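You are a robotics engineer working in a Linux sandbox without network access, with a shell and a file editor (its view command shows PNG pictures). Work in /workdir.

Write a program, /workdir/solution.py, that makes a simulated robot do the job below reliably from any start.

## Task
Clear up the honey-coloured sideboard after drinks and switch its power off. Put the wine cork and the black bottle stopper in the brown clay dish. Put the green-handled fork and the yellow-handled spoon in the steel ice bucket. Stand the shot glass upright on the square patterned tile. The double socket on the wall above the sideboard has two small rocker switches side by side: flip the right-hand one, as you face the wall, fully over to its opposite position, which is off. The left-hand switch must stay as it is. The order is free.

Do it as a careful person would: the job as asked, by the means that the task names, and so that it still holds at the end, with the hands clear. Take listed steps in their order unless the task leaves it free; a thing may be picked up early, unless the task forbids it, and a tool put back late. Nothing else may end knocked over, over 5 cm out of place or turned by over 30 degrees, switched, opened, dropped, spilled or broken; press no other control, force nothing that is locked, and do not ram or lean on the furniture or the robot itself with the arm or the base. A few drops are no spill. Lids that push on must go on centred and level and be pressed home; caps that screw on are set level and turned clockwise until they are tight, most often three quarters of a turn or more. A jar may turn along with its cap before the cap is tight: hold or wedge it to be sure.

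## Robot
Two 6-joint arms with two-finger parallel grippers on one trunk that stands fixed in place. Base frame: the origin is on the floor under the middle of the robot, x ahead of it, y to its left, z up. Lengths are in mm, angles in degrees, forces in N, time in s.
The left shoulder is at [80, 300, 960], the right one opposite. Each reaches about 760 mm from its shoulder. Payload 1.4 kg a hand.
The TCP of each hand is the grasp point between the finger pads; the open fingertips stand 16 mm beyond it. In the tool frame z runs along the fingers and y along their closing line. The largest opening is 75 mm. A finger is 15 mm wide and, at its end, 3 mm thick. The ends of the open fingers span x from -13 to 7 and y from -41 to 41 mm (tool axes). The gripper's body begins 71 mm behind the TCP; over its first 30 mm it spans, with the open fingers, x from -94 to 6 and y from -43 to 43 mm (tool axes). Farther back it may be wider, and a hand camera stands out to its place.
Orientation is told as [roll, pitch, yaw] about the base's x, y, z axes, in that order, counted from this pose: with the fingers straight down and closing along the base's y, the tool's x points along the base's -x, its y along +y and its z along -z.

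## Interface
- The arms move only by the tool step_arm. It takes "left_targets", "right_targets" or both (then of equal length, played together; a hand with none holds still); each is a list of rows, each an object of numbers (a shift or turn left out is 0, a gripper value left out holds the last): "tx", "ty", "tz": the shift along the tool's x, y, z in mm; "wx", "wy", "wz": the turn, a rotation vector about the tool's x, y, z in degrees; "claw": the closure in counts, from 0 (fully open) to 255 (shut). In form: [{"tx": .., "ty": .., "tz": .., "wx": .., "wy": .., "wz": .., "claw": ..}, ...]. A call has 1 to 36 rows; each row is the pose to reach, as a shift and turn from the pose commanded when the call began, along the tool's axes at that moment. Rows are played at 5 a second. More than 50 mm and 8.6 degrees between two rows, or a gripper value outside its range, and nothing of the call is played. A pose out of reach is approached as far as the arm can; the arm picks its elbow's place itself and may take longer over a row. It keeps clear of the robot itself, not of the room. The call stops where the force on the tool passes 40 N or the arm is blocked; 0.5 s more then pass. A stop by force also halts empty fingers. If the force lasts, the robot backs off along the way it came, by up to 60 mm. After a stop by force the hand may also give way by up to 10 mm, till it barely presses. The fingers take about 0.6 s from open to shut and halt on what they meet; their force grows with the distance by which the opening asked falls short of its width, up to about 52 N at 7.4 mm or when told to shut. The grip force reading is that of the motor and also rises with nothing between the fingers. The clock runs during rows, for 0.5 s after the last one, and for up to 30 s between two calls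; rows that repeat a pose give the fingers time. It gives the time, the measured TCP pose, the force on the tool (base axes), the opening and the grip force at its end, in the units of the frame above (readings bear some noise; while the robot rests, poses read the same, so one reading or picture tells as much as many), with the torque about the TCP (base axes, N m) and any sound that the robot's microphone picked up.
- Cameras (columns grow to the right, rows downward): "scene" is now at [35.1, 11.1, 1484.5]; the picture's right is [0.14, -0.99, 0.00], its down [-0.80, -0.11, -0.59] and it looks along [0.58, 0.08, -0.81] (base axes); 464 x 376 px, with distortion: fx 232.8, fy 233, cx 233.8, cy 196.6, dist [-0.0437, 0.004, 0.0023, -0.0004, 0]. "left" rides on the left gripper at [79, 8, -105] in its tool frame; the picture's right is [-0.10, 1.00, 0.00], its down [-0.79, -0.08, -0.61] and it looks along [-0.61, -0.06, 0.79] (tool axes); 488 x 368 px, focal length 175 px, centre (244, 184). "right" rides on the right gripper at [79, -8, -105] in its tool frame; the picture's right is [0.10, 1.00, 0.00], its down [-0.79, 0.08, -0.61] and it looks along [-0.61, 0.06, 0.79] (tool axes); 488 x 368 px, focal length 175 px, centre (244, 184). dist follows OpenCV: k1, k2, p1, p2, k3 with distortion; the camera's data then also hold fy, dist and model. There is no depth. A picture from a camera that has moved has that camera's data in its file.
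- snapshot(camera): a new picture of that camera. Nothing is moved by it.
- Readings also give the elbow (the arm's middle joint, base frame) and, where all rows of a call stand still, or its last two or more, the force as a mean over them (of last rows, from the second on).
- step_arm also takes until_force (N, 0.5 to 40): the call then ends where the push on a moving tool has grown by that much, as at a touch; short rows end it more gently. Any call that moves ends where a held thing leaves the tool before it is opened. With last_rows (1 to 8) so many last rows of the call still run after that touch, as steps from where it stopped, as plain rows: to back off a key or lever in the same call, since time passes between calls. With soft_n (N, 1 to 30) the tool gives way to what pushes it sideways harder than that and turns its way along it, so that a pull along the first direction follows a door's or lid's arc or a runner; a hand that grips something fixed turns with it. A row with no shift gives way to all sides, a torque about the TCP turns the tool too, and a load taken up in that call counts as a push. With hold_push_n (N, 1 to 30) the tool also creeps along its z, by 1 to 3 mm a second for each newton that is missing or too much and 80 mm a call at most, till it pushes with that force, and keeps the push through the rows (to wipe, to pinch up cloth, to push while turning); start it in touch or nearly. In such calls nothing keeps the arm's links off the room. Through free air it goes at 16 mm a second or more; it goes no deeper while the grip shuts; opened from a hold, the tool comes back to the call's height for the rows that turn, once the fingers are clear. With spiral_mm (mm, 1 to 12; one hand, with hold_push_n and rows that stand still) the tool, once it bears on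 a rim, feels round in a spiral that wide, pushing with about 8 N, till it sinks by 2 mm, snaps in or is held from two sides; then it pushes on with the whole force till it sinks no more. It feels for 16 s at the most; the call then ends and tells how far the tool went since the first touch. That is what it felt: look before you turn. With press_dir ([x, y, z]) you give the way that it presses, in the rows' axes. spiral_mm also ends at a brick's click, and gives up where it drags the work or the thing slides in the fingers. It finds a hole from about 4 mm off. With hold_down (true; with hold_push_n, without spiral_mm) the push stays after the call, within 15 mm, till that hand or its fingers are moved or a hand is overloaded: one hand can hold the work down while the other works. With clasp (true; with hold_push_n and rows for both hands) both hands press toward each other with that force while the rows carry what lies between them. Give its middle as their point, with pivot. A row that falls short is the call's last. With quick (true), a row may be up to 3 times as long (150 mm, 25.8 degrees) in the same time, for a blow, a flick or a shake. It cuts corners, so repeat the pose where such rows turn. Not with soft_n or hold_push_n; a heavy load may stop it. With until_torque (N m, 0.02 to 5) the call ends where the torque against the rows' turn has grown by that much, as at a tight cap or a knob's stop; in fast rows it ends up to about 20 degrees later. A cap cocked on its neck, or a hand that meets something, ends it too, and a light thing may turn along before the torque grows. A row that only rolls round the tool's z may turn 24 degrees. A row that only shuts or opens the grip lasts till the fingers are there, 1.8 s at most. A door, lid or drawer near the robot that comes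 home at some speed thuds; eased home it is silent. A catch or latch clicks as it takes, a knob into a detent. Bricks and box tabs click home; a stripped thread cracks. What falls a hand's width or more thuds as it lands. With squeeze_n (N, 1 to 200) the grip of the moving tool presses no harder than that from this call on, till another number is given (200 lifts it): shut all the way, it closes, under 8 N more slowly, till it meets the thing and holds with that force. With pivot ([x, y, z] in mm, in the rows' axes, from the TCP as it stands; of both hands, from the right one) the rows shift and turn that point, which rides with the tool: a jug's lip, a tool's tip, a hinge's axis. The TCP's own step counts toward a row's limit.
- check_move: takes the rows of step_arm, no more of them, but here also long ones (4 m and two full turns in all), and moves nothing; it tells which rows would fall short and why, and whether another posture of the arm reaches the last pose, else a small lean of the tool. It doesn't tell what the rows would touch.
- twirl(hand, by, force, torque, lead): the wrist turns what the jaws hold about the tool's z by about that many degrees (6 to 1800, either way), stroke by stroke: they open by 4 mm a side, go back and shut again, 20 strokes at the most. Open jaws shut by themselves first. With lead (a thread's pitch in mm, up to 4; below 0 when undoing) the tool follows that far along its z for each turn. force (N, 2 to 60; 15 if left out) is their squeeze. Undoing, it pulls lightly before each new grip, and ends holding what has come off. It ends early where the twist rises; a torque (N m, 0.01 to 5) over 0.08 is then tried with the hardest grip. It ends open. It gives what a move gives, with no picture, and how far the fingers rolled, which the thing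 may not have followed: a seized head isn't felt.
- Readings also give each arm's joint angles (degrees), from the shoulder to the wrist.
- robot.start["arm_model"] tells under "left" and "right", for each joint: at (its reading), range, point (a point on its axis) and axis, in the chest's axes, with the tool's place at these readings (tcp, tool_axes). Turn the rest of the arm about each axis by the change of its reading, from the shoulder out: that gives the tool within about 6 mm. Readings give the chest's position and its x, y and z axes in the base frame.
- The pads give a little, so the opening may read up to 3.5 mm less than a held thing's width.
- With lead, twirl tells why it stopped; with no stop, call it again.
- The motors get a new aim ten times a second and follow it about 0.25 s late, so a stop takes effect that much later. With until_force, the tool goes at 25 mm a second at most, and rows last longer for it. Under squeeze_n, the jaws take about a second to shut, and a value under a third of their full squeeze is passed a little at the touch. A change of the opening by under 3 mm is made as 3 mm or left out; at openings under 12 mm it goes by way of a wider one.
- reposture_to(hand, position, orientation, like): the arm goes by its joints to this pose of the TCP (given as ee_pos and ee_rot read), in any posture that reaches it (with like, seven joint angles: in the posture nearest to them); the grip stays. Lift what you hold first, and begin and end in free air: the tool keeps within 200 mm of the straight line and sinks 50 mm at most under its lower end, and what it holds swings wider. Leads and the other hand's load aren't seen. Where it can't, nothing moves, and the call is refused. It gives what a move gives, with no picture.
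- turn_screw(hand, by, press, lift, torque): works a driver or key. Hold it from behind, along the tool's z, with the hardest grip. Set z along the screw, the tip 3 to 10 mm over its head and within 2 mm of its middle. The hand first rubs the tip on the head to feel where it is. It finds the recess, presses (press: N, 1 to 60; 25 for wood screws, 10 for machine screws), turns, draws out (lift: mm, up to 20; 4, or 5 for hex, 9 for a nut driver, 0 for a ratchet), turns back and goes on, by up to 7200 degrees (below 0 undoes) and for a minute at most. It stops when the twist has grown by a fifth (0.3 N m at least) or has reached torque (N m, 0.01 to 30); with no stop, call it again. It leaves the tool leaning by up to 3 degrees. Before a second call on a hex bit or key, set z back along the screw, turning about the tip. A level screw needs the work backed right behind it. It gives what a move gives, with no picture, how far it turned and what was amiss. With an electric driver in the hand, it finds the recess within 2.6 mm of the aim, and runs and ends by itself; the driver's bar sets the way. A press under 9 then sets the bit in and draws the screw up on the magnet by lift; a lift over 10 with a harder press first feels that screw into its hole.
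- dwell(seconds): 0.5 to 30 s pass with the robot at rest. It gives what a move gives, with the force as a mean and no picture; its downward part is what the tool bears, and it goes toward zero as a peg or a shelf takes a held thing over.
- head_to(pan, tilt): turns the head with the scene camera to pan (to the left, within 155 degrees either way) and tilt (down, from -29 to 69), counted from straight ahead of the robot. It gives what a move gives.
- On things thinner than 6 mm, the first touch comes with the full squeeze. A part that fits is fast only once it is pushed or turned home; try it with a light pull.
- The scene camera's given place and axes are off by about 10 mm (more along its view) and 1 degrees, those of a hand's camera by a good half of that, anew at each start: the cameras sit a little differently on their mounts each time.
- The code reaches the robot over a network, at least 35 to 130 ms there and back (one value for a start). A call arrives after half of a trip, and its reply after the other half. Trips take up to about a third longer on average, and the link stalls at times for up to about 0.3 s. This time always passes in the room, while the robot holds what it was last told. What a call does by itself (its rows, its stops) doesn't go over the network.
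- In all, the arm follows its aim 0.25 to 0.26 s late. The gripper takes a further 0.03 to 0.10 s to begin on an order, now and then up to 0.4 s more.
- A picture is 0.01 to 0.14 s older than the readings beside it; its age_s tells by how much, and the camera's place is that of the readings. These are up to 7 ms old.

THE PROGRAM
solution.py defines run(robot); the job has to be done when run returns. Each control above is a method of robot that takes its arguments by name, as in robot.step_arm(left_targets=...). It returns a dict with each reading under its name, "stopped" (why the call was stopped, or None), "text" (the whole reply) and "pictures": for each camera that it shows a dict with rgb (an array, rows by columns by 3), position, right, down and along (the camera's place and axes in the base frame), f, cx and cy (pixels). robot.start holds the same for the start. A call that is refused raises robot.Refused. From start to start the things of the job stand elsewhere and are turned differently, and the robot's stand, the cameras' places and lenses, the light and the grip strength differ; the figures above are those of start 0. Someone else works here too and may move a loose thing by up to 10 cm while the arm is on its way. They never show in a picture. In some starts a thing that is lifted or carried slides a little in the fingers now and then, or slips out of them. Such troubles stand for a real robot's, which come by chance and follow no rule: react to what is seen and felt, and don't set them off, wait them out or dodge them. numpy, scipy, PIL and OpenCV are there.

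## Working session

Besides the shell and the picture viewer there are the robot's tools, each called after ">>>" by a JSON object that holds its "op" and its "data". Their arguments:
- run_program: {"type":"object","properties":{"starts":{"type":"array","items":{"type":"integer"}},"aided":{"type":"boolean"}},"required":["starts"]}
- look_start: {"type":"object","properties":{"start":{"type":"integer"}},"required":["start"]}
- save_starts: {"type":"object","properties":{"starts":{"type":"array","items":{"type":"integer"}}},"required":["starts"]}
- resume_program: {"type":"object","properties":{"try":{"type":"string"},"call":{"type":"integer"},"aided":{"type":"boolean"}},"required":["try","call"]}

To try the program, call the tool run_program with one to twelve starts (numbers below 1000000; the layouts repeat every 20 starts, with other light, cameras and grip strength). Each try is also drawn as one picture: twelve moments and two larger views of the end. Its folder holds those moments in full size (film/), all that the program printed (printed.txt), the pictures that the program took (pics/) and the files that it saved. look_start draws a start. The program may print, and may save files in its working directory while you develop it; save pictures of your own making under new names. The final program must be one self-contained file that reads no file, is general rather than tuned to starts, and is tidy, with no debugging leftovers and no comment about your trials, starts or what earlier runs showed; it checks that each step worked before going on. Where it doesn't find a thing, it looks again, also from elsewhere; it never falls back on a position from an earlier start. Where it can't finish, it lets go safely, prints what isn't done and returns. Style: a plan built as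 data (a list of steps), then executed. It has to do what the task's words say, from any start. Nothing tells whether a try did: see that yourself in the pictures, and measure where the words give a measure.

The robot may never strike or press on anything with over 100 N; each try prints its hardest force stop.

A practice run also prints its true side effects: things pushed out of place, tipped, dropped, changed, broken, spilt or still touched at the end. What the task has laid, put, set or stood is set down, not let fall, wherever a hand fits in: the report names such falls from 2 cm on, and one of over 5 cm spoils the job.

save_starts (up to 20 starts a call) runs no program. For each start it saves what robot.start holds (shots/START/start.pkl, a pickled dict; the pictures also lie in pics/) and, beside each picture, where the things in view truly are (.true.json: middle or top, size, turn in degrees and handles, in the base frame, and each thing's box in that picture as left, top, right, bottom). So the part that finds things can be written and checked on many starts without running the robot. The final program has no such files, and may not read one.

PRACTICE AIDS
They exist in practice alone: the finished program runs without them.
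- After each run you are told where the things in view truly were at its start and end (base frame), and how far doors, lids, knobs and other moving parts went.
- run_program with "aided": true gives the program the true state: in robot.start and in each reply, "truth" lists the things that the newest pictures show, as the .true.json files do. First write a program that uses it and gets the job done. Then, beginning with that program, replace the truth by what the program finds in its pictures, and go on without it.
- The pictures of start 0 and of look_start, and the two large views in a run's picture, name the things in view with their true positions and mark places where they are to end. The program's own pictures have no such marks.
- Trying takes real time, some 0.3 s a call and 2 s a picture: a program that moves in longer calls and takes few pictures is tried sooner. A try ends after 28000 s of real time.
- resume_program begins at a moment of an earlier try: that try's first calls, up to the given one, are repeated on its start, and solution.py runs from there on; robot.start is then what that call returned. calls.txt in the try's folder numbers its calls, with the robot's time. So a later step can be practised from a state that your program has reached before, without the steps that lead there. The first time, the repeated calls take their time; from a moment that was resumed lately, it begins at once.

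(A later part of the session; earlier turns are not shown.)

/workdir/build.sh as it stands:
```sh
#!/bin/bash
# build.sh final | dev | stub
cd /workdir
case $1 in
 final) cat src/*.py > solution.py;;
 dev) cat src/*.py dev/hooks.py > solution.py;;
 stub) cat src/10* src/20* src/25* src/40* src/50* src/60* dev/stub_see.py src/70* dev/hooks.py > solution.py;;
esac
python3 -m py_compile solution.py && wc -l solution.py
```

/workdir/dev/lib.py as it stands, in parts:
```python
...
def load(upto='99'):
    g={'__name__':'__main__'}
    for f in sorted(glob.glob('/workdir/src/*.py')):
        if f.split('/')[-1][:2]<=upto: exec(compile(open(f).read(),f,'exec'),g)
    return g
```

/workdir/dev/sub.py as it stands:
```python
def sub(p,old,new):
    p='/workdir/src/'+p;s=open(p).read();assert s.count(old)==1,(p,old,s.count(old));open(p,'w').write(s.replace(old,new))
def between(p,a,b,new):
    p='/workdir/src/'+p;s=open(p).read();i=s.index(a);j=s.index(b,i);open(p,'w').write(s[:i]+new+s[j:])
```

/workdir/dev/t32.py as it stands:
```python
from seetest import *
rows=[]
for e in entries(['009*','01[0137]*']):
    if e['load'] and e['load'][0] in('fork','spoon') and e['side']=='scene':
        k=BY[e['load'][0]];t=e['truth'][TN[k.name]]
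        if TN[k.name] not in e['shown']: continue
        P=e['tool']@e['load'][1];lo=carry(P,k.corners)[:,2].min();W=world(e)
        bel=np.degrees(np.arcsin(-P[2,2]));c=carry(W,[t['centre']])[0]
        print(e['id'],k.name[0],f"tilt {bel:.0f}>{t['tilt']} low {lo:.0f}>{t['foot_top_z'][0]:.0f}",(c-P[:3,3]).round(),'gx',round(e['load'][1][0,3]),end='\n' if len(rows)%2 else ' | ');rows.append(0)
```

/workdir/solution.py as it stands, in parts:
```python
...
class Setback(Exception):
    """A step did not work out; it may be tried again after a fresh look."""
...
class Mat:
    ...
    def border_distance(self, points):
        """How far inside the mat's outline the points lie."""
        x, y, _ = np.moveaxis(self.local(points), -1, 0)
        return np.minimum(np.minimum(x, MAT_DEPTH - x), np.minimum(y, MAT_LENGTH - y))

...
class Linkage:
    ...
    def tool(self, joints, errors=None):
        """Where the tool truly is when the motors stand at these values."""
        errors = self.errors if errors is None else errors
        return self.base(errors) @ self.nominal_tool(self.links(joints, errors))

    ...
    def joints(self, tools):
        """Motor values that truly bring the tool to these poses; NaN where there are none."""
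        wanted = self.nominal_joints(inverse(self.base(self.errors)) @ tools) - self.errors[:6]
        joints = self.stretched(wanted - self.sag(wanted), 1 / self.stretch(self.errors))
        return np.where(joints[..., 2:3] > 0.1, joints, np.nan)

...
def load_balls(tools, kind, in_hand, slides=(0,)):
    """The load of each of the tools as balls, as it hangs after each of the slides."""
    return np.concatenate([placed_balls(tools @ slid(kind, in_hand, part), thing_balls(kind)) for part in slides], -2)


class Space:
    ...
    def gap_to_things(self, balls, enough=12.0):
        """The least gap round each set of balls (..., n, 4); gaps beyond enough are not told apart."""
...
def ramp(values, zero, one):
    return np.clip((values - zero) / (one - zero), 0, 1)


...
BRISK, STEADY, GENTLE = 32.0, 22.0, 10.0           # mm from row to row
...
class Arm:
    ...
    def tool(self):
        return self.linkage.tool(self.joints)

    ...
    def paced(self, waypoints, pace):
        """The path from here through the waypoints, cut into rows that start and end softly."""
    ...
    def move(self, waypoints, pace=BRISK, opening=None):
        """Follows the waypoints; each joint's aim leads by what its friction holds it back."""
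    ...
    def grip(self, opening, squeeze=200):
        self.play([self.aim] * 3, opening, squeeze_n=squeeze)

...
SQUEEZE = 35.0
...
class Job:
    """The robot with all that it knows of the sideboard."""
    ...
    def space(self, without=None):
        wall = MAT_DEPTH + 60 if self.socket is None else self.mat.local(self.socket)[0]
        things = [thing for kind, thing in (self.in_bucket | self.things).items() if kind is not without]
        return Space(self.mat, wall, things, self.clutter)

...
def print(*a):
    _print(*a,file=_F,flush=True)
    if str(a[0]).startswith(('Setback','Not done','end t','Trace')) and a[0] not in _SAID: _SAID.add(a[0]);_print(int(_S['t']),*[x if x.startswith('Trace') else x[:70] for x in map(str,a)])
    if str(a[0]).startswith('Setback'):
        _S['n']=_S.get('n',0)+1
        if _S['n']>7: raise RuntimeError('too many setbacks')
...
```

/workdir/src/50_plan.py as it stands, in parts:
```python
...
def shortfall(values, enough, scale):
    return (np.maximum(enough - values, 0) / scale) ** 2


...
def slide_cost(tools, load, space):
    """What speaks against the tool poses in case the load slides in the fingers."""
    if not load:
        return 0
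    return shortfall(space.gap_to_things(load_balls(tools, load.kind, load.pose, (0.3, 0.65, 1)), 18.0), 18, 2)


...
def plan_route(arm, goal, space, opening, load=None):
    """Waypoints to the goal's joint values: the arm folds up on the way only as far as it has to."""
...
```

>>> {"op": "run_program", "data": {"starts": [142,160,161,162,163,164,166,168,170,178], "aided": true}}

```text
start 142: the program ran to its end; ended at 477 s after 259 calls; force stops 0; side effects: none; picture: runs/018_start142/film.png
truly, at the start (base frame, mm): wine cork middle [500.0, -314.0, 774.0], turned 0.0 degrees; clay cazuela middle [640.0, -274.0, 780.0], turned 0.0 degrees; bottle stopper middle [526.0, -215.0, 783.0], turned -168.0 degrees; tapas fork middle [431.0, -112.0, 767.0], turned -82.0 degrees; ice bucket middle [627.0, -58.0, 822.0], turned -71.0 degrees; coffee spoon middle [462.0, -2.0, 767.0], turned -9.0 degrees; shot glass middle [476.0, 67.0, 791.0], turned -177.0 degrees; tile coaster middle [532.0, 203.0, 767.0], turned 92.0 degrees; third socket switch middle [779.0, -235.0, 1067.0], turned to -7.0 degrees (shut -7.0, open 7.0); green table protector middle [526.0, 261.0, 761.0], turned 0.0 degrees; citronella candle middle [428.0, 531.0, 816.0], turned 0.0 degrees; ceramic globe lantern middle [575.0, 491.0, 868.0], turned 0.0 degrees; red painted cup middle [645.0, 386.0, 813.0], turned 0.0 degrees; bar drawer middle [508.0, 330.0, 623.0], slid to 0.0 (shut 0.0, open 291.0); copper wine rack middle [555.0, 678.0, 945.0], turned 18.0 degrees
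truly, at the end (base frame, mm): wine cork middle [638.0, -299.0, 780.0], turned 0.0 degrees; clay cazuela middle [640.0, -274.0, 780.0], turned 0.0 degrees; bottle stopper middle [637.0, -249.0, 789.0], turned -168.0 degrees; tapas fork middle [641.0, -45.0, 829.0], turned -156.0 degrees; ice bucket middle [627.0, -58.0, 822.0], turned -71.0 degrees; coffee spoon middle [633.0, -58.0, 825.0], turned -145.0 degrees; shot glass middle [533.0, 203.0, 799.0], turned -141.0 degrees; tile coaster middle [532.0, 203.0, 767.0], turned 92.0 degrees; fourth socket switch middle [779.0, -265.0, 1067.0], turned to -7.0 degrees (shut -7.0, open 7.0); third socket switch middle [779.0, -235.0, 1067.0], turned to -7.0 degrees (shut -7.0, open 7.0); citronella candle middle [428.0, 531.0, 816.0], turned 0.0 degrees; ceramic globe lantern middle [575.0, 491.0, 868.0], turned 0.0 degrees; copper wine rack middle [555.0, 678.0, 945.0], turned 18.0 degrees; reserva wine bottle middle [532.0, 671.0, 1039.0], turned 19.0 degrees; crianza wine bottle middle [532.0, 671.0, 949.0], turned 21.0 degrees
truly, parts that move: third socket switch turns from -7 (shut) to 7 (open) degrees: -7 at the start, -7 to -7 on the way, -7 at the end; bar drawer slides from 0 (shut) to 291 (open) mm: 0 at the start, 0 to 0 on the way, 0 at the end; fourth socket switch turns from -7 (shut) to 7 (open) degrees: 7 at the start, -7 to 7 on the way, -7 at the end; picnic drawer slides from 0 (shut) to 291 (open) mm: 0 at the start, 0 to 0 on the way, 0 at the end; picnic cupboard bolt slides from 0 (shut) to 24 (open) mm: 0 at the start, 0 to 0 on the way, 0 at the end; bar cupboard bolt slides from 0 (shut) to 24 (open) mm: 0 at the start, 0 to 0 on the way, 0 at the end
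477 end t 477.1 cpu 57

start 160: the program ran to its end; ended at 435 s after 234 calls; force stops 0; side effects: none; picture: runs/018_start160/film.png
truly, at the start (base frame, mm): wine cork middle [500.0, -142.0, 774.0], turned 0.0 degrees; clay cazuela middle [640.0, -102.0, 780.0], turned 0.0 degrees; bottle stopper middle [480.0, -20.0, 783.0], turned 131.0 degrees; tapas fork middle [423.0, 53.0, 767.0], turned 88.0 degrees; ice bucket middle [638.0, 91.0, 822.0], turned 9.0 degrees; coffee spoon middle [480.0, 128.0, 767.0], turned 90.0 degrees; shot glass middle [491.0, 235.0, 791.0], turned -105.0 degrees; tile coaster middle [626.0, 269.0, 767.0], turned -10.0 degrees; fourth socket switch middle [779.0, -115.0, 1067.0], turned to 7.0 degrees (shut -7.0, open 7.0); third socket switch middle [779.0, -85.0, 1067.0], turned to -7.0 degrees (shut -7.0, open 7.0); green table protector middle [526.0, 433.0, 761.0], turned 0.0 degrees; bar drawer middle [508.0, 480.0, 623.0], slid to 0.0 (shut 0.0, open 291.0); red painted cup middle [645.0, 558.0, 813.0], turned 0.0 degrees; picnic drawer middle [508.0, 70.0, 623.0], slid to 0.0 (shut 0.0, open 291.0); ceramic globe lantern middle [575.0, 663.0, 868.0], turned 0.0 degrees; citronella candle middle [428.0, 703.0, 816.0], turned 0.0 degrees
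truly, at the end (base frame, mm): wine cork middle [640.0, -79.0, 780.0], turned 44.0 degrees; clay cazuela middle [640.0, -102.0, 780.0], turned 0.0 degrees; bottle stopper middle [638.0, -127.0, 789.0], turned 117.0 degrees; tapas fork middle [656.0, 85.0, 830.0], turned 158.0 degrees; ice bucket middle [638.0, 91.0, 822.0], turned 9.0 degrees; coffee spoon middle [642.0, 97.0, 823.0], turned 177.0 degrees; shot glass middle [619.0, 270.0, 799.0], turned -105.0 degrees; tile coaster middle [626.0, 269.0, 767.0], turned -10.0 degrees; fourth socket switch middle [779.0, -115.0, 1067.0], turned to -7.0 degrees (shut -7.0, open 7.0); third socket switch middle [779.0, -85.0, 1067.0], turned to -7.0 degrees (shut -7.0, open 7.0); citronella candle middle [428.0, 703.0, 816.0], turned 0.0 degrees
truly, parts that move: fourth socket switch turns from -7 (shut) to 7 (open) degrees: 7 at the start, -7 to 7 on the way, -7 at the end; third socket switch turns from -7 (shut) to 7 (open) degrees: -7 at the start, -7 to -7 on the way, -7 at the end; bar drawer slides from 0 (shut) to 291 (open) mm: 0 at the start, 0 to 0 on the way, 0 at the end; picnic drawer slides from 0 (shut) to 291 (open) mm: 0 at the start, 0 to 0 on the way, 0 at the end; picnic cupboard bolt slides from 0 (shut) to 24 (open) mm: 0 at the start, 0 to 0 on the way, 0 at the end
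435 end t 435.2 cpu 51

start 161: the program ran to its end; ended at 433 s after 229 calls; force stops 0; side effects: none; picture: runs/018_start161/film.png
truly, at the start (base frame, mm): wine cork middle [500.0, -120.0, 774.0], turned 0.0 degrees; clay cazuela middle [640.0, -80.0, 780.0], turned 0.0 degrees; bottle stopper middle [500.0, -30.0, 783.0], turned 0.0 degrees; tapas fork middle [460.0, 60.0, 767.0], turned 90.0 degrees; ice bucket middle [620.0, 120.0, 822.0], turned 0.0 degrees; coffee spoon middle [480.0, 150.0, 767.0], turned 90.0 degrees; shot glass middle [480.0, 240.0, 791.0], turned 0.0 degrees; tile coaster middle [600.0, 290.0, 767.0], turned 0.0 degrees; fourth socket switch middle [779.0, -215.0, 1067.0], turned to 7.0 degrees (shut -7.0, open 7.0); third socket switch middle [779.0, -185.0, 1067.0], turned to -7.0 degrees (shut -7.0, open 7.0); green table protector middle [526.0, 455.0, 761.0], turned 0.0 degrees; bar drawer middle [508.0, 380.0, 623.0], slid to 0.0 (shut 0.0, open 291.0); red painted cup middle [645.0, 580.0, 813.0], turned 0.0 degrees; picnic drawer middle [508.0, -30.0, 623.0], slid to 0.0 (shut 0.0, open 291.0); ceramic globe lantern middle [575.0, 685.0, 868.0], turned 0.0 degrees
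truly, at the end (base frame, mm): wine cork middle [641.0, -56.0, 780.0], turned 46.0 degrees; clay cazuela middle [640.0, -80.0, 780.0], turned 0.0 degrees; bottle stopper middle [638.0, -108.0, 789.0], turned 0.0 degrees; tapas fork middle [633.0, 122.0, 827.0], turned 163.0 degrees; ice bucket middle [620.0, 120.0, 822.0], turned 0.0 degrees; coffee spoon middle [634.0, 91.0, 830.0], turned 149.0 degrees; shot glass middle [601.0, 293.0, 799.0], turned 15.0 degrees; tile coaster middle [600.0, 290.0, 767.0], turned 0.0 degrees; fourth socket switch middle [779.0, -215.0, 1067.0], turned to -7.0 degrees (shut -7.0, open 7.0); third socket switch middle [779.0, -185.0, 1067.0], turned to -7.0 degrees (shut -7.0, open 7.0); citronella candle middle [428.0, 725.0, 816.0], turned 0.0 degrees
truly, parts that move: fourth socket switch turns from -7 (shut) to 7 (open) degrees: 7 at the start, -7 to 7 on the way, -7 at the end; third socket switch turns from -7 (shut) to 7 (open) degrees: -7 at the start, -7 to -7 on the way, -7 at the end; bar drawer slides from 0 (shut) to 291 (open) mm: 0 at the start, 0 to 0 on the way, 0 at the end; picnic drawer slides from 0 (shut) to 291 (open) mm: 0 at the start, 0 to 0 on the way, 0 at the end; picnic cupboard bolt slides from 0 (shut) to 24 (open) mm: 0 at the start, 0 to 0 on the way, 0 at the end; bar cupboard bolt slides from 0 (shut) to 24 (open) mm: 0 at the start, 0 to 0 on the way, 0 at the end
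432 end t 432.9 cpu 50

start 162: the program ran to its end; ended at 486 s after 255 calls; force stops 0; side effects: none; picture: runs/018_start162/film.png
truly, at the start (base frame, mm): wine cork middle [500.0, -314.0, 774.0], turned 0.0 degrees; clay cazuela middle [640.0, -274.0, 780.0], turned 0.0 degrees; bottle stopper middle [526.0, -215.0, 783.0], turned -168.0 degrees; tapas fork middle [431.0, -112.0, 767.0], turned -82.0 degrees; ice bucket middle [627.0, -58.0, 822.0], turned -71.0 degrees; coffee spoon middle [462.0, -2.0, 767.0], turned -9.0 degrees; shot glass middle [476.0, 67.0, 791.0], turned -177.0 degrees; tile coaster middle [532.0, 203.0, 767.0], turned 92.0 degrees; green table protector middle [526.0, 261.0, 761.0], turned 0.0 degrees; citronella candle middle [428.0, 531.0, 816.0], turned 0.0 degrees; ceramic globe lantern middle [575.0, 491.0, 868.0], turned 0.0 degrees; red painted cup middle [645.0, 386.0, 813.0], turned 0.0 degrees; bar drawer middle [508.0, 330.0, 623.0], slid to 0.0 (shut 0.0, open 291.0); copper wine rack middle [555.0, 678.0, 945.0], turned 18.0 degrees; garnacha wine bottle middle [532.0, 671.0, 858.0], turned 24.0 degrees; crianza wine bottle middle [532.0, 671.0, 948.0], turned 23.0 degrees
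truly, at the end (base frame, mm): wine cork middle [639.0, -248.0, 780.0], turned 1.0 degrees; clay cazuela middle [640.0, -274.0, 780.0], turned 0.0 degrees; bottle stopper middle [641.0, -300.0, 789.0], turned 178.0 degrees; tapas fork middle [647.0, -45.0, 831.0], turned -155.0 degrees; ice bucket middle [627.0, -58.0, 822.0], turned -71.0 degrees; coffee spoon middle [641.0, -65.0, 822.0], turned -154.0 degrees; shot glass middle [532.0, 205.0, 799.0], turned -162.0 degrees; tile coaster middle [532.0, 203.0, 767.0], turned 93.0 degrees; citronella candle middle [428.0, 531.0, 816.0], turned 0.0 degrees; ceramic globe lantern middle [575.0, 491.0, 868.0], turned 0.0 degrees; copper wine rack middle [555.0, 678.0, 945.0], turned 18.0 degrees; reserva wine bottle middle [532.0, 671.0, 1039.0], turned 19.0 degrees; crianza wine bottle middle [532.0, 671.0, 949.0], turned 21.0 degrees
truly, parts that move: bar drawer slides from 0 (shut) to 291 (open) mm: 0 at the start, 0 to 0 on the way, 0 at the end; picnic drawer slides from 0 (shut) to 291 (open) mm: 0 at the start, 0 to 0 on the way, 0 at the end; fourth socket switch turns from -7 (shut) to 7 (open) degrees: 7 at the start, -7 to 7 on the way, -7 at the end; third socket switch turns from -7 (shut) to 7 (open) degrees: -7 at the start, -7 to -7 on the way, -7 at the end; picnic cupboard bolt slides from 0 (shut) to 24 (open) mm: 0 at the start, 0 to 0 on the way, 0 at the end; bar cupboard bolt slides from 0 (shut) to 24 (open) mm: 0 at the start, 0 to 0 on the way, 0 at the end
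485 end t 485.9 cpu 71

start 163: the program ran to its end; ended at 591 s after 281 calls; force stops 0; side effects: none; picture: runs/018_start163/film.png
truly, at the start (base frame, mm): wine cork middle [506.0, -89.0, 774.0], turned -22.0 degrees; clay cazuela middle [627.0, -109.0, 780.0], turned 87.0 degrees; bottle stopper middle [423.0, -158.0, 783.0], turned 20.0 degrees; tapas fork middle [446.0, -15.0, 767.0], turned 5.0 degrees; ice bucket middle [638.0, 66.0, 822.0], turned 84.0 degrees; coffee spoon middle [454.0, 97.0, 767.0], turned -130.0 degrees; shot glass middle [501.0, 223.0, 791.0], turned -48.0 degrees; tile coaster middle [616.0, 237.0, 767.0], turned 94.0 degrees; fourth socket switch middle [779.0, -315.0, 1067.0], turned to 7.0 degrees (shut -7.0, open 7.0); third socket switch middle [779.0, -285.0, 1067.0], turned to -7.0 degrees (shut -7.0, open 7.0); green table protector middle [526.0, 417.0, 761.0], turned 0.0 degrees; bar drawer middle [508.0, 280.0, 623.0], slid to 0.0 (shut 0.0, open 291.0); picnic drawer middle [508.0, -130.0, 623.0], slid to 0.0 (shut 0.0, open 291.0); red painted cup middle [645.0, 542.0, 813.0], turned 0.0 degrees; ceramic globe lantern middle [575.0, 647.0, 868.0], turned 0.0 degrees; citronella candle middle [428.0, 687.0, 816.0], turned 0.0 degrees
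truly, at the end (base frame, mm): wine cork middle [628.0, -85.0, 780.0], turned 47.0 degrees; clay cazuela middle [627.0, -109.0, 780.0], turned 87.0 degrees; bottle stopper middle [624.0, -137.0, 789.0], turned 19.0 degrees; tapas fork middle [650.0, 58.0, 828.0], turned 160.0 degrees; ice bucket middle [637.0, 67.0, 822.0], turned 84.0 degrees; coffee spoon middle [648.0, 74.0, 822.0], turned 160.0 degrees; shot glass middle [615.0, 238.0, 799.0], turned -33.0 degrees; tile coaster middle [616.0, 237.0, 767.0], turned 94.0 degrees; fourth socket switch middle [779.0, -315.0, 1067.0], turned to -7.0 degrees (shut -7.0, open 7.0); third socket switch middle [779.0, -285.0, 1067.0], turned to -7.0 degrees (shut -7.0, open 7.0); citronella candle middle [428.0, 687.0, 816.0], turned 0.0 degrees
truly, parts that move: fourth socket switch turns from -7 (shut) to 7 (open) degrees: 7 at the start, -7 to 7 on the way, -7 at the end; third socket switch turns from -7 (shut) to 7 (open) degrees: -7 at the start, -7 to -7 on the way, -7 at the end; bar drawer slides from 0 (shut) to 291 (open) mm: 0 at the start, 0 to 0 on the way, 0 at the end; picnic drawer slides from 0 (shut) to 291 (open) mm: 0 at the start, 0 to 0 on the way, 0 at the end; picnic cupboard bolt slides from 0 (shut) to 24 (open) mm: 0 at the start, 0 to 0 on the way, 0 at the end; bar cupboard bolt slides from 0 (shut) to 24 (open) mm: 0 at the start, 0 to 0 on the way, 0 at the end
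591 end t 591.3 cpu 107

start 164: the program ran to its end; ended at 471 s after 236 calls; force stops 0; side effects: none; picture: runs/018_start164/film.png
truly, at the start (base frame, mm): wine cork middle [435.0, -136.0, 774.0], turned -38.0 degrees; clay cazuela middle [579.0, -117.0, 780.0], turned -92.0 degrees; bottle stopper middle [374.0, -136.0, 783.0], turned 158.0 degrees; tapas fork middle [365.0, -41.0, 767.0], turned -176.0 degrees; ice bucket middle [570.0, 28.0, 822.0], turned 0.0 degrees; coffee spoon middle [421.0, 119.0, 767.0], turned 74.0 degrees; shot glass middle [391.0, 229.0, 791.0], turned -131.0 degrees; tile coaster middle [581.0, 163.0, 767.0], turned -116.0 degrees; third socket switch middle [729.0, -235.0, 1067.0], turned to -7.0 degrees (shut -7.0, open 7.0); green table protector middle [476.0, 363.0, 761.0], turned 0.0 degrees; bar drawer middle [458.0, 330.0, 623.0], slid to 0.0 (shut 0.0, open 291.0); red painted cup middle [595.0, 488.0, 813.0], turned 0.0 degrees; ceramic globe lantern middle [525.0, 593.0, 868.0], turned 0.0 degrees; citronella candle middle [378.0, 633.0, 816.0], turned 0.0 degrees; picnic drawer middle [458.0, -80.0, 623.0], slid to 0.0 (shut 0.0, open 291.0)
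truly, at the end (base frame, mm): wine cork middle [578.0, -93.0, 780.0], turned 74.0 degrees; clay cazuela middle [579.0, -117.0, 780.0], turned -92.0 degrees; bottle stopper middle [577.0, -141.0, 789.0], turned 112.0 degrees; tapas fork middle [577.0, 25.0, 824.0], turned -170.0 degrees; ice bucket middle [570.0, 28.0, 822.0], turned 0.0 degrees; coffee spoon middle [586.0, 47.0, 827.0], turned 179.0 degrees; shot glass middle [584.0, 162.0, 799.0], turned -160.0 degrees; tile coaster middle [581.0, 163.0, 767.0], turned -116.0 degrees; third socket switch middle [729.0, -235.0, 1067.0], turned to -7.0 degrees (shut -7.0, open 7.0); citronella candle middle [378.0, 633.0, 816.0], turned 0.0 degrees; ceramic globe lantern middle [525.0, 593.0, 868.0], turned 0.0 degrees; green table protector middle [476.0, 363.0, 761.0], turned 0.0 degrees; copper wine rack middle [505.0, 780.0, 945.0], turned 18.0 degrees
truly, parts that move: third socket switch turns from -7 (shut) to 7 (open) degrees: -7 at the start, -7 to -7 on the way, -7 at the end; bar drawer slides from 0 (shut) to 291 (open) mm: 0 at the start, 0 to 0 on the way, 0 at the end; picnic drawer slides from 0 (shut) to 291 (open) mm: 0 at the start, 0 to 0 on the way, 0 at the end; fourth socket switch turns from -7 (shut) to 7 (open) degrees: 7 at the start, -7 to 7 on the way, -7 at the end; picnic cupboard bolt slides from 0 (shut) to 24 (open) mm: 0 at the start, 0 to 0 on the way, 0 at the end; bar cupboard bolt slides from 0 (shut) to 24 (open) mm: 0 at the start, 0 to 0 on the way, 0 at the end
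127 Setback: the fork has moved
471 end t 471.2 cpu 73

start 166: the program ran to its end; ended at 564 s after 290 calls; force stops 0; side effects: none; picture: runs/018_start166/film.png
truly, at the start (base frame, mm): wine cork middle [411.0, -260.0, 774.0], turned 155.0 degrees; clay cazuela middle [631.0, -273.0, 780.0], turned 168.0 degrees; bottle stopper middle [481.0, -277.0, 783.0], turned -29.0 degrees; tapas fork middle [463.0, -143.0, 767.0], turned 34.0 degrees; ice bucket middle [637.0, -62.0, 822.0], turned 164.0 degrees; coffee spoon middle [463.0, -56.0, 767.0], turned -170.0 degrees; shot glass middle [493.0, 102.0, 791.0], turned -8.0 degrees; tile coaster middle [612.0, 95.0, 767.0], turned 158.0 degrees; fourth socket switch middle [779.0, -315.0, 1067.0], turned to 7.0 degrees (shut -7.0, open 7.0); third socket switch middle [779.0, -285.0, 1067.0], turned to -7.0 degrees (shut -7.0, open 7.0); green table protector middle [526.0, 219.0, 761.0], turned 0.0 degrees; citronella candle middle [428.0, 489.0, 816.0], turned 0.0 degrees; ceramic globe lantern middle [575.0, 449.0, 868.0], turned 0.0 degrees; red painted cup middle [645.0, 344.0, 813.0], turned 0.0 degrees; bar drawer middle [508.0, 280.0, 623.0], slid to 0.0 (shut 0.0, open 291.0); picnic drawer middle [508.0, -130.0, 623.0], slid to 0.0 (shut 0.0, open 291.0)
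truly, at the end (base frame, mm): wine cork middle [629.0, -247.0, 780.0], turned 180.0 degrees; clay cazuela middle [631.0, -273.0, 780.0], turned 168.0 degrees; bottle stopper middle [629.0, -299.0, 789.0], turned -29.0 degrees; tapas fork middle [647.0, -57.0, 824.0], turned -157.0 degrees; ice bucket middle [641.0, -60.0, 822.0], turned 165.0 degrees; coffee spoon middle [676.0, -73.0, 831.0], turned -168.0 degrees; shot glass middle [611.0, 97.0, 799.0], turned 6.0 degrees; tile coaster middle [612.0, 95.0, 767.0], turned 158.0 degrees; fourth socket switch middle [779.0, -315.0, 1067.0], turned to -7.0 degrees (shut -7.0, open 7.0); third socket switch middle [779.0, -285.0, 1067.0], turned to -7.0 degrees (shut -7.0, open 7.0); citronella candle middle [428.0, 489.0, 816.0], turned 0.0 degrees; copper wine rack middle [555.0, 636.0, 945.0], turned 18.0 degrees; reserva wine bottle middle [532.0, 629.0, 1039.0], turned 19.0 degrees; crianza wine bottle middle [532.0, 629.0, 949.0], turned 20.0 degrees
truly, parts that move: fourth socket switch turns from -7 (shut) to 7 (open) degrees: 7 at the start, -7 to 7 on the way, -7 at the end; third socket switch turns from -7 (shut) to 7 (open) degrees: -7 at the start, -7 to -7 on the way, -7 at the end; bar drawer slides from 0 (shut) to 291 (open) mm: 0 at the start, 0 to 0 on the way, 0 at the end; picnic drawer slides from 0 (shut) to 291 (open) mm: 0 at the start, 0 to 0 on the way, 0 at the end; picnic cupboard bolt slides from 0 (shut) to 24 (open) mm: 0 at the start, 0 to 0 on the way, 0 at the end; bar cupboard bolt slides from 0 (shut) to 24 (open) mm: 0 at the start, 0 to 0 on the way, 0 at the end
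563 end t 563.9 cpu 85

start 168: the program ran to its end; ended at 498 s after 263 calls; force stops 0; side effects: none; picture: runs/018_start168/film.png
truly, at the start (base frame, mm): wine cork middle [550.0, -70.0, 774.0], turned 0.0 degrees; clay cazuela middle [690.0, -30.0, 780.0], turned 0.0 degrees; bottle stopper middle [550.0, 20.0, 783.0], turned 0.0 degrees; tapas fork middle [510.0, 110.0, 767.0], turned 90.0 degrees; ice bucket middle [670.0, 170.0, 822.0], turned 0.0 degrees; coffee spoon middle [530.0, 200.0, 767.0], turned 90.0 degrees; shot glass middle [530.0, 290.0, 791.0], turned 0.0 degrees; tile coaster middle [650.0, 340.0, 767.0], turned 0.0 degrees; fourth socket switch middle [829.0, -165.0, 1067.0], turned to 7.0 degrees (shut -7.0, open 7.0); third socket switch middle [829.0, -135.0, 1067.0], turned to -7.0 degrees (shut -7.0, open 7.0); green table protector middle [576.0, 505.0, 761.0], turned 0.0 degrees; bar drawer middle [558.0, 430.0, 623.0], slid to 0.0 (shut 0.0, open 291.0); picnic drawer middle [558.0, 20.0, 623.0], slid to 0.0 (shut 0.0, open 291.0)
truly, at the end (base frame, mm): wine cork middle [709.0, -16.0, 780.0], turned 65.0 degrees; clay cazuela middle [690.0, -30.0, 780.0], turned 0.0 degrees; bottle stopper middle [674.0, -48.0, 789.0], turned -1.0 degrees; tapas fork middle [683.0, 171.0, 827.0], turned 162.0 degrees; ice bucket middle [670.0, 170.0, 822.0], turned 0.0 degrees; coffee spoon middle [685.0, 148.0, 827.0], turned 174.0 degrees; shot glass middle [646.0, 339.0, 799.0], turned -13.0 degrees; tile coaster middle [650.0, 340.0, 767.0], turned 0.0 degrees; fourth socket switch middle [829.0, -165.0, 1067.0], turned to -7.0 degrees (shut -7.0, open 7.0); third socket switch middle [829.0, -135.0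, 1067.0], turned to -7.0 degrees (shut -7.0, open 7.0)
truly, parts that move: fourth socket switch turns from -7 (shut) to 7 (open) degrees: 7 at the start, -7 to 7 on the way, -7 at the end; third socket switch turns from -7 (shut) to 7 (open) degrees: -7 at the start, -7 to -7 on the way, -7 at the end; bar drawer slides from 0 (shut) to 291 (open) mm: 0 at the start, 0 to 0 on the way, 0 at the end; picnic drawer slides from 0 (shut) to 291 (open) mm: 0 at the start, 0 to 0 on the way, 0 at the end; picnic cupboard bolt slides from 0 (shut) to 24 (open) mm: 0 at the start, 0 to 0 on the way, 0 at the end
498 end t 498.2 cpu 60

start 170: the program ran to its end; ended at 437 s after 230 calls; force stops 0; side effects: none; picture: runs/018_start170/film.png
truly, at the start (base frame, mm): wine cork middle [474.0, -6.0, 774.0], turned 93.0 degrees; clay cazuela middle [690.0, -50.0, 780.0], turned 0.0 degrees; bottle stopper middle [579.0, 7.0, 783.0], turned 109.0 degrees; tapas fork middle [510.0, 90.0, 767.0], turned 90.0 degrees; ice bucket middle [677.0, 137.0, 822.0], turned 53.0 degrees; coffee spoon middle [530.0, 180.0, 767.0], turned 90.0 degrees; shot glass middle [530.0, 270.0, 791.0], turned 0.0 degrees; tile coaster middle [650.0, 320.0, 767.0], turned 0.0 degrees; green table protector middle [576.0, 485.0, 761.0], turned 0.0 degrees; bar drawer middle [558.0, 280.0, 623.0], slid to 0.0 (shut 0.0, open 291.0); picnic drawer middle [558.0, -130.0, 623.0], slid to 0.0 (shut 0.0, open 291.0); red painted cup middle [695.0, 610.0, 813.0], turned 0.0 degrees
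truly, at the end (base frame, mm): wine cork middle [669.0, -29.0, 780.0], turned -1.0 degrees; clay cazuela middle [690.0, -50.0, 780.0], turned 0.0 degrees; bottle stopper middle [695.0, -75.0, 789.0], turned 94.0 degrees; tapas fork middle [685.0, 144.0, 825.0], turned 179.0 degrees; ice bucket middle [677.0, 137.0, 822.0], turned 53.0 degrees; coffee spoon middle [704.0, 123.0, 829.0], turned -164.0 degrees; shot glass middle [647.0, 322.0, 799.0], turned 0.0 degrees; tile coaster middle [650.0, 320.0, 767.0], turned 0.0 degrees; fourth socket switch middle [829.0, -315.0, 1067.0], turned to -7.0 degrees (shut -7.0, open 7.0); third socket switch middle [829.0, -285.0, 1067.0], turned to -7.0 degrees (shut -7.0, open 7.0)
truly, parts that move: bar drawer slides from 0 (shut) to 291 (open) mm: 0 at the start, 0 to 0 on the way, 0 at the end; picnic drawer slides from 0 (shut) to 291 (open) mm: 0 at the start, 0 to 0 on the way, 0 at the end; third socket switch turns from -7 (shut) to 7 (open) degrees: -7 at the start, -7 to -7 on the way, -7 at the end; fourth socket switch turns from -7 (shut) to 7 (open) degrees: 7 at the start, -7 to 7 on the way, -7 at the end; picnic cupboard bolt slides from 0 (shut) to 24 (open) mm: 0 at the start, 0 to 0 on the way, 0 at the end; bar cupboard bolt slides from 0 (shut) to 24 (open) mm: 0 at the start, 0 to 0 on the way, 0 at the end; cutlery drawer slides from 0 (shut) to 291 (open) mm: 0 at the start, 0 to 0 on the way, 0 at the end
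436 end t 436.7 cpu 55

start 178: the program ran to its end; ended at 591 s after 289 calls; force stops 0; side effects: none; picture: runs/018_start178/film.png
truly, at the start (base frame, mm): wine cork middle [450.0, -203.0, 774.0], turned 0.0 degrees; clay cazuela middle [590.0, -163.0, 780.0], turned 0.0 degrees; bottle stopper middle [462.0, -55.0, 783.0], turned -7.0 degrees; tapas fork middle [358.0, -17.0, 767.0], turned -100.0 degrees; ice bucket middle [585.0, 0.0, 822.0], turned 90.0 degrees; coffee spoon middle [465.0, 53.0, 767.0], turned 68.0 degrees; shot glass middle [406.0, 305.0, 791.0], turned 14.0 degrees; tile coaster middle [513.0, 233.0, 767.0], turned 123.0 degrees; fourth socket switch middle [729.0, -115.0, 1067.0], turned to 7.0 degrees (shut -7.0, open 7.0); third socket switch middle [729.0, -85.0, 1067.0], turned to -7.0 degrees (shut -7.0, open 7.0); green table protector middle [476.0, 372.0, 761.0], turned 0.0 degrees; red painted cup middle [595.0, 497.0, 813.0], turned 0.0 degrees; bar drawer middle [458.0, 480.0, 623.0], slid to 0.0 (shut 0.0, open 291.0); ceramic globe lantern middle [525.0, 602.0, 868.0], turned 0.0 degrees; citronella candle middle [378.0, 642.0, 816.0], turned 0.0 degrees; picnic drawer middle [458.0, 70.0, 623.0], slid to 0.0 (shut 0.0, open 291.0)
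truly, at the end (base frame, mm): wine cork middle [590.0, -191.0, 780.0], turned 59.0 degrees; clay cazuela middle [590.0, -163.0, 780.0], turned 0.0 degrees; bottle stopper middle [586.0, -137.0, 789.0], turned -6.0 degrees; tapas fork middle [594.0, -2.0, 825.0], turned -150.0 degrees; ice bucket middle [584.0, 1.0, 822.0], turned 90.0 degrees; coffee spoon middle [590.0, 18.0, 829.0], turned -167.0 degrees; shot glass middle [512.0, 234.0, 799.0], turned 0.0 degrees; tile coaster middle [513.0, 233.0, 767.0], turned 123.0 degrees; fourth socket switch middle [729.0, -115.0, 1067.0], turned to -7.0 degrees (shut -7.0, open 7.0); third socket switch middle [729.0, -85.0, 1067.0], turned to -7.0 degrees (shut -7.0, open 7.0); citronella candle middle [378.0, 642.0, 816.0], turned 0.0 degrees; ceramic globe lantern middle [525.0, 602.0, 868.0], turned 0.0 degrees; copper wine rack middle [505.0, 789.0, 945.0], turned 18.0 degrees
truly, parts that move: fourth socket switch turns from -7 (shut) to 7 (open) degrees: 7 at the start, -7 to 7 on the way, -7 at the end; third socket switch turns from -7 (shut) to 7 (open) degrees: -7 at the start, -7 to -7 on the way, -7 at the end; bar drawer slides from 0 (shut) to 291 (open) mm: 0 at the start, 0 to 0 on the way, 0 at the end; picnic drawer slides from 0 (shut) to 291 (open) mm: 0 at the start, 0 to 0 on the way, 0 at the end; picnic cupboard bolt slides from 0 (shut) to 24 (open) mm: 0 at the start, 0 to 0 on the way, 0 at the end
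202 Setback: the left arm stopped: stopped in row 7 (left hand): the held 
591 end t 591.3 cpu 125
```

```bash
cd /workdir; ./build.sh final; cp solution.py sol_v3.py; grep -A28 "take spoon" runs/018_start178/debug.txt | head -36 | cut -c1-150; grep -E "lower left|set_down|grip" runs/018_start166/debug.txt | head -18; cd dev; export OMP_NUM_THREADS=1 OPENBLAS_NUM_THREADS=1; sed -i "s/\['009\*','01\[0137\]\*'\]/sys.argv[1:]/" t32.py; python3 t32.py '018*' | awk '1' | cut -c1-130
```

```text
1905 solution.py
164 take spoon left [469.5  52.1 767.5]
  183 #28 left poon -0,0  in: fork
  190 #29 left poon -1,1  in: fork
  197 grip 0 -> 12.9 33.6 at [449.4   9.3 782.1] tilt 10.0
199 set_down spoon ice bucket
  STOP stopped in row 7 (left hand): the held thing left the tool; the commanded pose is now the measured one
Setback: the left arm stopped: stopped in row 7 (left hand): the held thing left the tool; the commanded pose is now the measured one
  204 grip 30 -> 30.1 0.0 at [455.3  27.4 897.8] tilt 18.0
206 survey
  214 #30 scene dish 2,0 | cket 4,2 | tile 4,2 | pper -1,3 | poon 2,4 | cork 1,2 | lass 1,1  in: fork
214 take spoon left [464.1  24.1 767.5]
  236 #31 left pper 0,1 | poon -0,-1  in: fork
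  243 #32 left pper 1,2 | poon 1,0  in: fork
  settle miss [ 0.8 -0.2  2.6] [ 0.2  0.4 -0.1]
  251 grip 0 -> 12.9 33.1 at [463.5  23.6 781.3] tilt 31.0
253 set_down spoon mat
  lower left 8.4 [2.4 0.4 9.1] open 12.9
  278 grip 26 -> 25.9 0.0 at [374.1 -65.4 788.6] tilt 31.0
280 lookout [374.9 -63.9 767.5]
  288 #33 left dish 2,2 | poon 1,1 | cork 3,-2  in: fork
288 survey
  295 #34 scene dish 3,-0 | cket 3,3 | tile 4,2 | pper -0,2 | poon 2,1 | cork 1,1 | lass 1,1  in: fork
295 take spoon right [379.5 -63.1 767.5]
  331 #35 right pper -1,1 | poon 1,1 | cork 3,-1  in: fork
  settle miss [0.5 1.7 1.3] [ 0.2 -0.4  0.2]
  345 #36 right poon 1,-1 | cork 3,-2  in: fork
  settle miss [-2.4 -1.   0.1] [-0.2  0.4 -0.1]
  352 grip 0 -> 12.9 33.5 at [422.  -40.2 781.8] tilt 15.0
354 set_down spoon ice bucket
  359 #37 scene  MISSING ice bucket in: fork
  lower left -3.5 [-1.  -0.4 -3.2] open 12.9
  377 grip 26 -> 26.2 0.1 at [592.6  23.1 883.5] tilt 75.0
379 lookout [588.2  -1.1 881. ]
  385 #38 right cket -0,1 | pper 2,1  in: fork spoon
385 survey
  394 #39 scene dish 3,-0 | cket 3,2 | tile 3,2 | pper 0,2 | cork 1,1 | lass 1,1  in: fork spoon
  117 grip 0 -> 13.2 34.1 at [ 398.4 -180.   779.4] tilt 0.0
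119 set_down fork mat
  lower left 1.4 [-0.1  0.5  2. ] open 13.2
  135 grip 26 -> 26.0 0.0 at [ 453.  -105.5  779.5] tilt 1.0
  180 grip 0 -> 13.2 33.8 at [ 451.6 -109.8  778.8] tilt 0.0
182 set_down fork ice bucket
  lower left 2.6 [2.4 1.1 3.9] open 13.2
  208 grip 26 -> 26.0 0.1 at [630.4 -51.6 886.1] tilt 68.0
  257 grip 0 -> 12.9 34.6 at [493.7 -55.9 779.9] tilt 30.0
259 set_down spoon mat
  lower left 1.7 [ 1.5 -1.   2.5] open 12.9
  275 grip 26 -> 26.0 0.1 at [ 477.4 -150.3  780.5] tilt 30.0
  320 grip 0 -> 13.4 34.8 at [ 480.8 -149.2  780.8] tilt 10.0
322 set_down spoon ice bucket
  lower left 17.8 [ 1.2 -0.4 19.3] open 13.2
  344 grip 26 -> 26.0 0.0 at [636.9 -81.5 910.6] tilt 84.0
  383 grip 0 -> 11.2 33.8 at [ 458.3 -282.5  800.7] tilt 30.0
385 set_down bottle stopper clay dish
018s142:25 f tilt 67>70 low 913>912 [2. 1. 1.] gx 53 | 018s142:34 s tilt 67>67 low 915>913 [-1. -2. -1.] gx 50
018s160:25 f tilt 67>67 low 914>912 [-3.  1. -0.] gx 52 | 018s160:30 s tilt 67>67 low 916>915 [-4. -0.  1.] gx 47
018s161:25 f tilt 67>66 low 913>912 [-1. -3.  0.] gx 54 | 018s161:30 s tilt 67>75 low 915>907 [ 5. -5. -4.] gx 47
018s162:25 f tilt 67>68 low 917>916 [-1. -1.  0.] gx 51 | 018s162:34 s tilt 67>67 low 917>918 [-2. -1.  2.] gx 50
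018s163:29 f tilt 67>67 low 913>912 [-4. -2. -1.] gx 52 | 018s163:38 s tilt 67>67 low 912>911 [-2. -2. -1.] gx 56
018s164:28 f tilt 67>67 low 914>912 [-2. -1.  0.] gx 53 | 018s164:33 s tilt 75>75 low 915>915 [-1. -1.  1.] gx 46
018s166:29 f tilt 67>68 low 914>913 [-2.  0.  1.] gx 52 | 018s166:38 s tilt 74>73 low 913>912 [-1.  1.  0.] gx 52
018s168:25 f tilt 67>67 low 914>912 [-2. -1. -0.] gx 53 | 018s168:30 s tilt 66>69 low 913>909 [-2. -1. -1.] gx 49
018s170:25 f tilt 67>67 low 911>908 [-2. -1. -2.] gx 51 | 018s170:30 s tilt 75>73 low 916>915 [-4. -1. -1.] gx 49
018s178:25 f tilt 67>67 low 915>915 [-2. -2.  2.] gx 54 | 018s178:37 s tilt 66>65 low 910>912 [-4. -2.  3.] gx 50
```

```bash
cd /workdir/dev; python3 - <<'E'
from sub import *
sub('50_plan.py','''    """What speaks against the tool poses in case the load slides in the fingers."""
    if not load:
        return 0
    return shortfall(space.gap_to_things(load_balls(tools, load.kind, load.pose, (0.3, 0.65, 1)), 18.0), 18, 2)
''','''    """What speaks against the tool poses in case the load slides in the fingers or falls out of them."""
    if not load:
        return 0
    gaps = space.gap_to_things(load_balls(tools, load.kind, load.pose, (0.3, 0.65, 1)), 18.0)
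    return shortfall(gaps, 18, 2) + 4 * ramp(space.mat.border_distance((tools @ load.pose)[..., :3, 3]), 60, 0)
''')
E
cat > drop.py <<'E'

# ======== DEV ONLY: lets go of each thing once in mid carry
_DROPPED=set();_travel=Job.travel;_S['n']=-14
def _t(job,arm,tool,opening=None):
    if job.load and job.load.kind not in _DROPPED and job.load.kind in DROP:
        _DROPPED.add(job.load.kind);rng=np.random.default_rng(int(job.mat.frame[0,3]*1000)+len(_DROPPED))
        W=plan_route(arm,arm.linkage.joints(tool),job.space(),arm.opening,job.load);P=arm.paced(W,STEADY)
        arm.move(P[1:2+int(rng.uniform(0,.8)*(len(P)-2))],STEADY);print('  DROP',job.load.kind.name,(arm.tool@job.load.pose)[:3,3])
        arm.grip(arm.opening+14);arm.grip(0,SQUEEZE);raise Setback('dropped')
    _travel(job,arm,tool,opening)
Job.travel=_t
E
cd ..; ./build.sh dev; (cat dev/drop.py; echo "DROP=[FORK,SPOON,CORK,STOPPER,GLASS]") >> solution.py; cd dev; export OMP_NUM_THREADS=1 OPENBLAS_NUM_THREADS=1; python3 t34.py 018 | cut -c1-100
```

```text
1996 solution.py
142 f 46 44 26 7 dn 13 21 3 c0 z291 | s 48 45 36 35 dn 23 22 4 c2 z290 | pper 22 z122 | cork 23 z107
160 f 46 42 35 36 dn 21 24 1 c0 z292 | s 48 45 28 11 dn 24 22 3 c0 z285 | pper 25 z125 | cork 20 z14
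161 f 42 27 17 8 dn 11 22 7 c3 z278 | s 49 41 25 8 dn 24 22 3 c0 z285 | pper 26 z124 | cork 19 z149 
162 f 46 44 27 9 dn 13 21 4 c0 z289 | s 49 48 36 36 dn 24 21 2 c0 z296 | pper 20 z123 | cork 23 z108
163 f 48 41 21 -0 dn 21 24 1 c0 z290 | s 32 31 31 31 dn 11 22 9 c3 z285 | pper 19 z121 | cork 22 z10
164 f 38 39 36 32 dn 20 24 1 c1 z293 | s 49 40 24 7 dn 22 21 4 c0 z286 | pper 16 z104 | cork 17 z108
166 f 45 42 26 6 dn 13 21 3 c0 z288 | s 47 43 23 -1 dn 15 17 9 c2 z281 | pper 21 z122 | cork 20 z106
168 f 44 32 23 16 dn 11 22 7 c2 z280 | s 49 42 25 7 dn 26 23 4 c2 z283 | pper 28 z119 | cork 15 z111
170 f 43 39 26 6 dn 10 22 8 c3 z281 | s 47 47 35 18 dn 14 20 7 c0 z290 | pper 22 z121 | cork 17 z106
178 f 45 41 34 32 dn 18 22 1 c1 z289 | s 48 43 21 -2 dn 15 17 10 c3 z282 | pper 21 z120 | cork 14 z1
```

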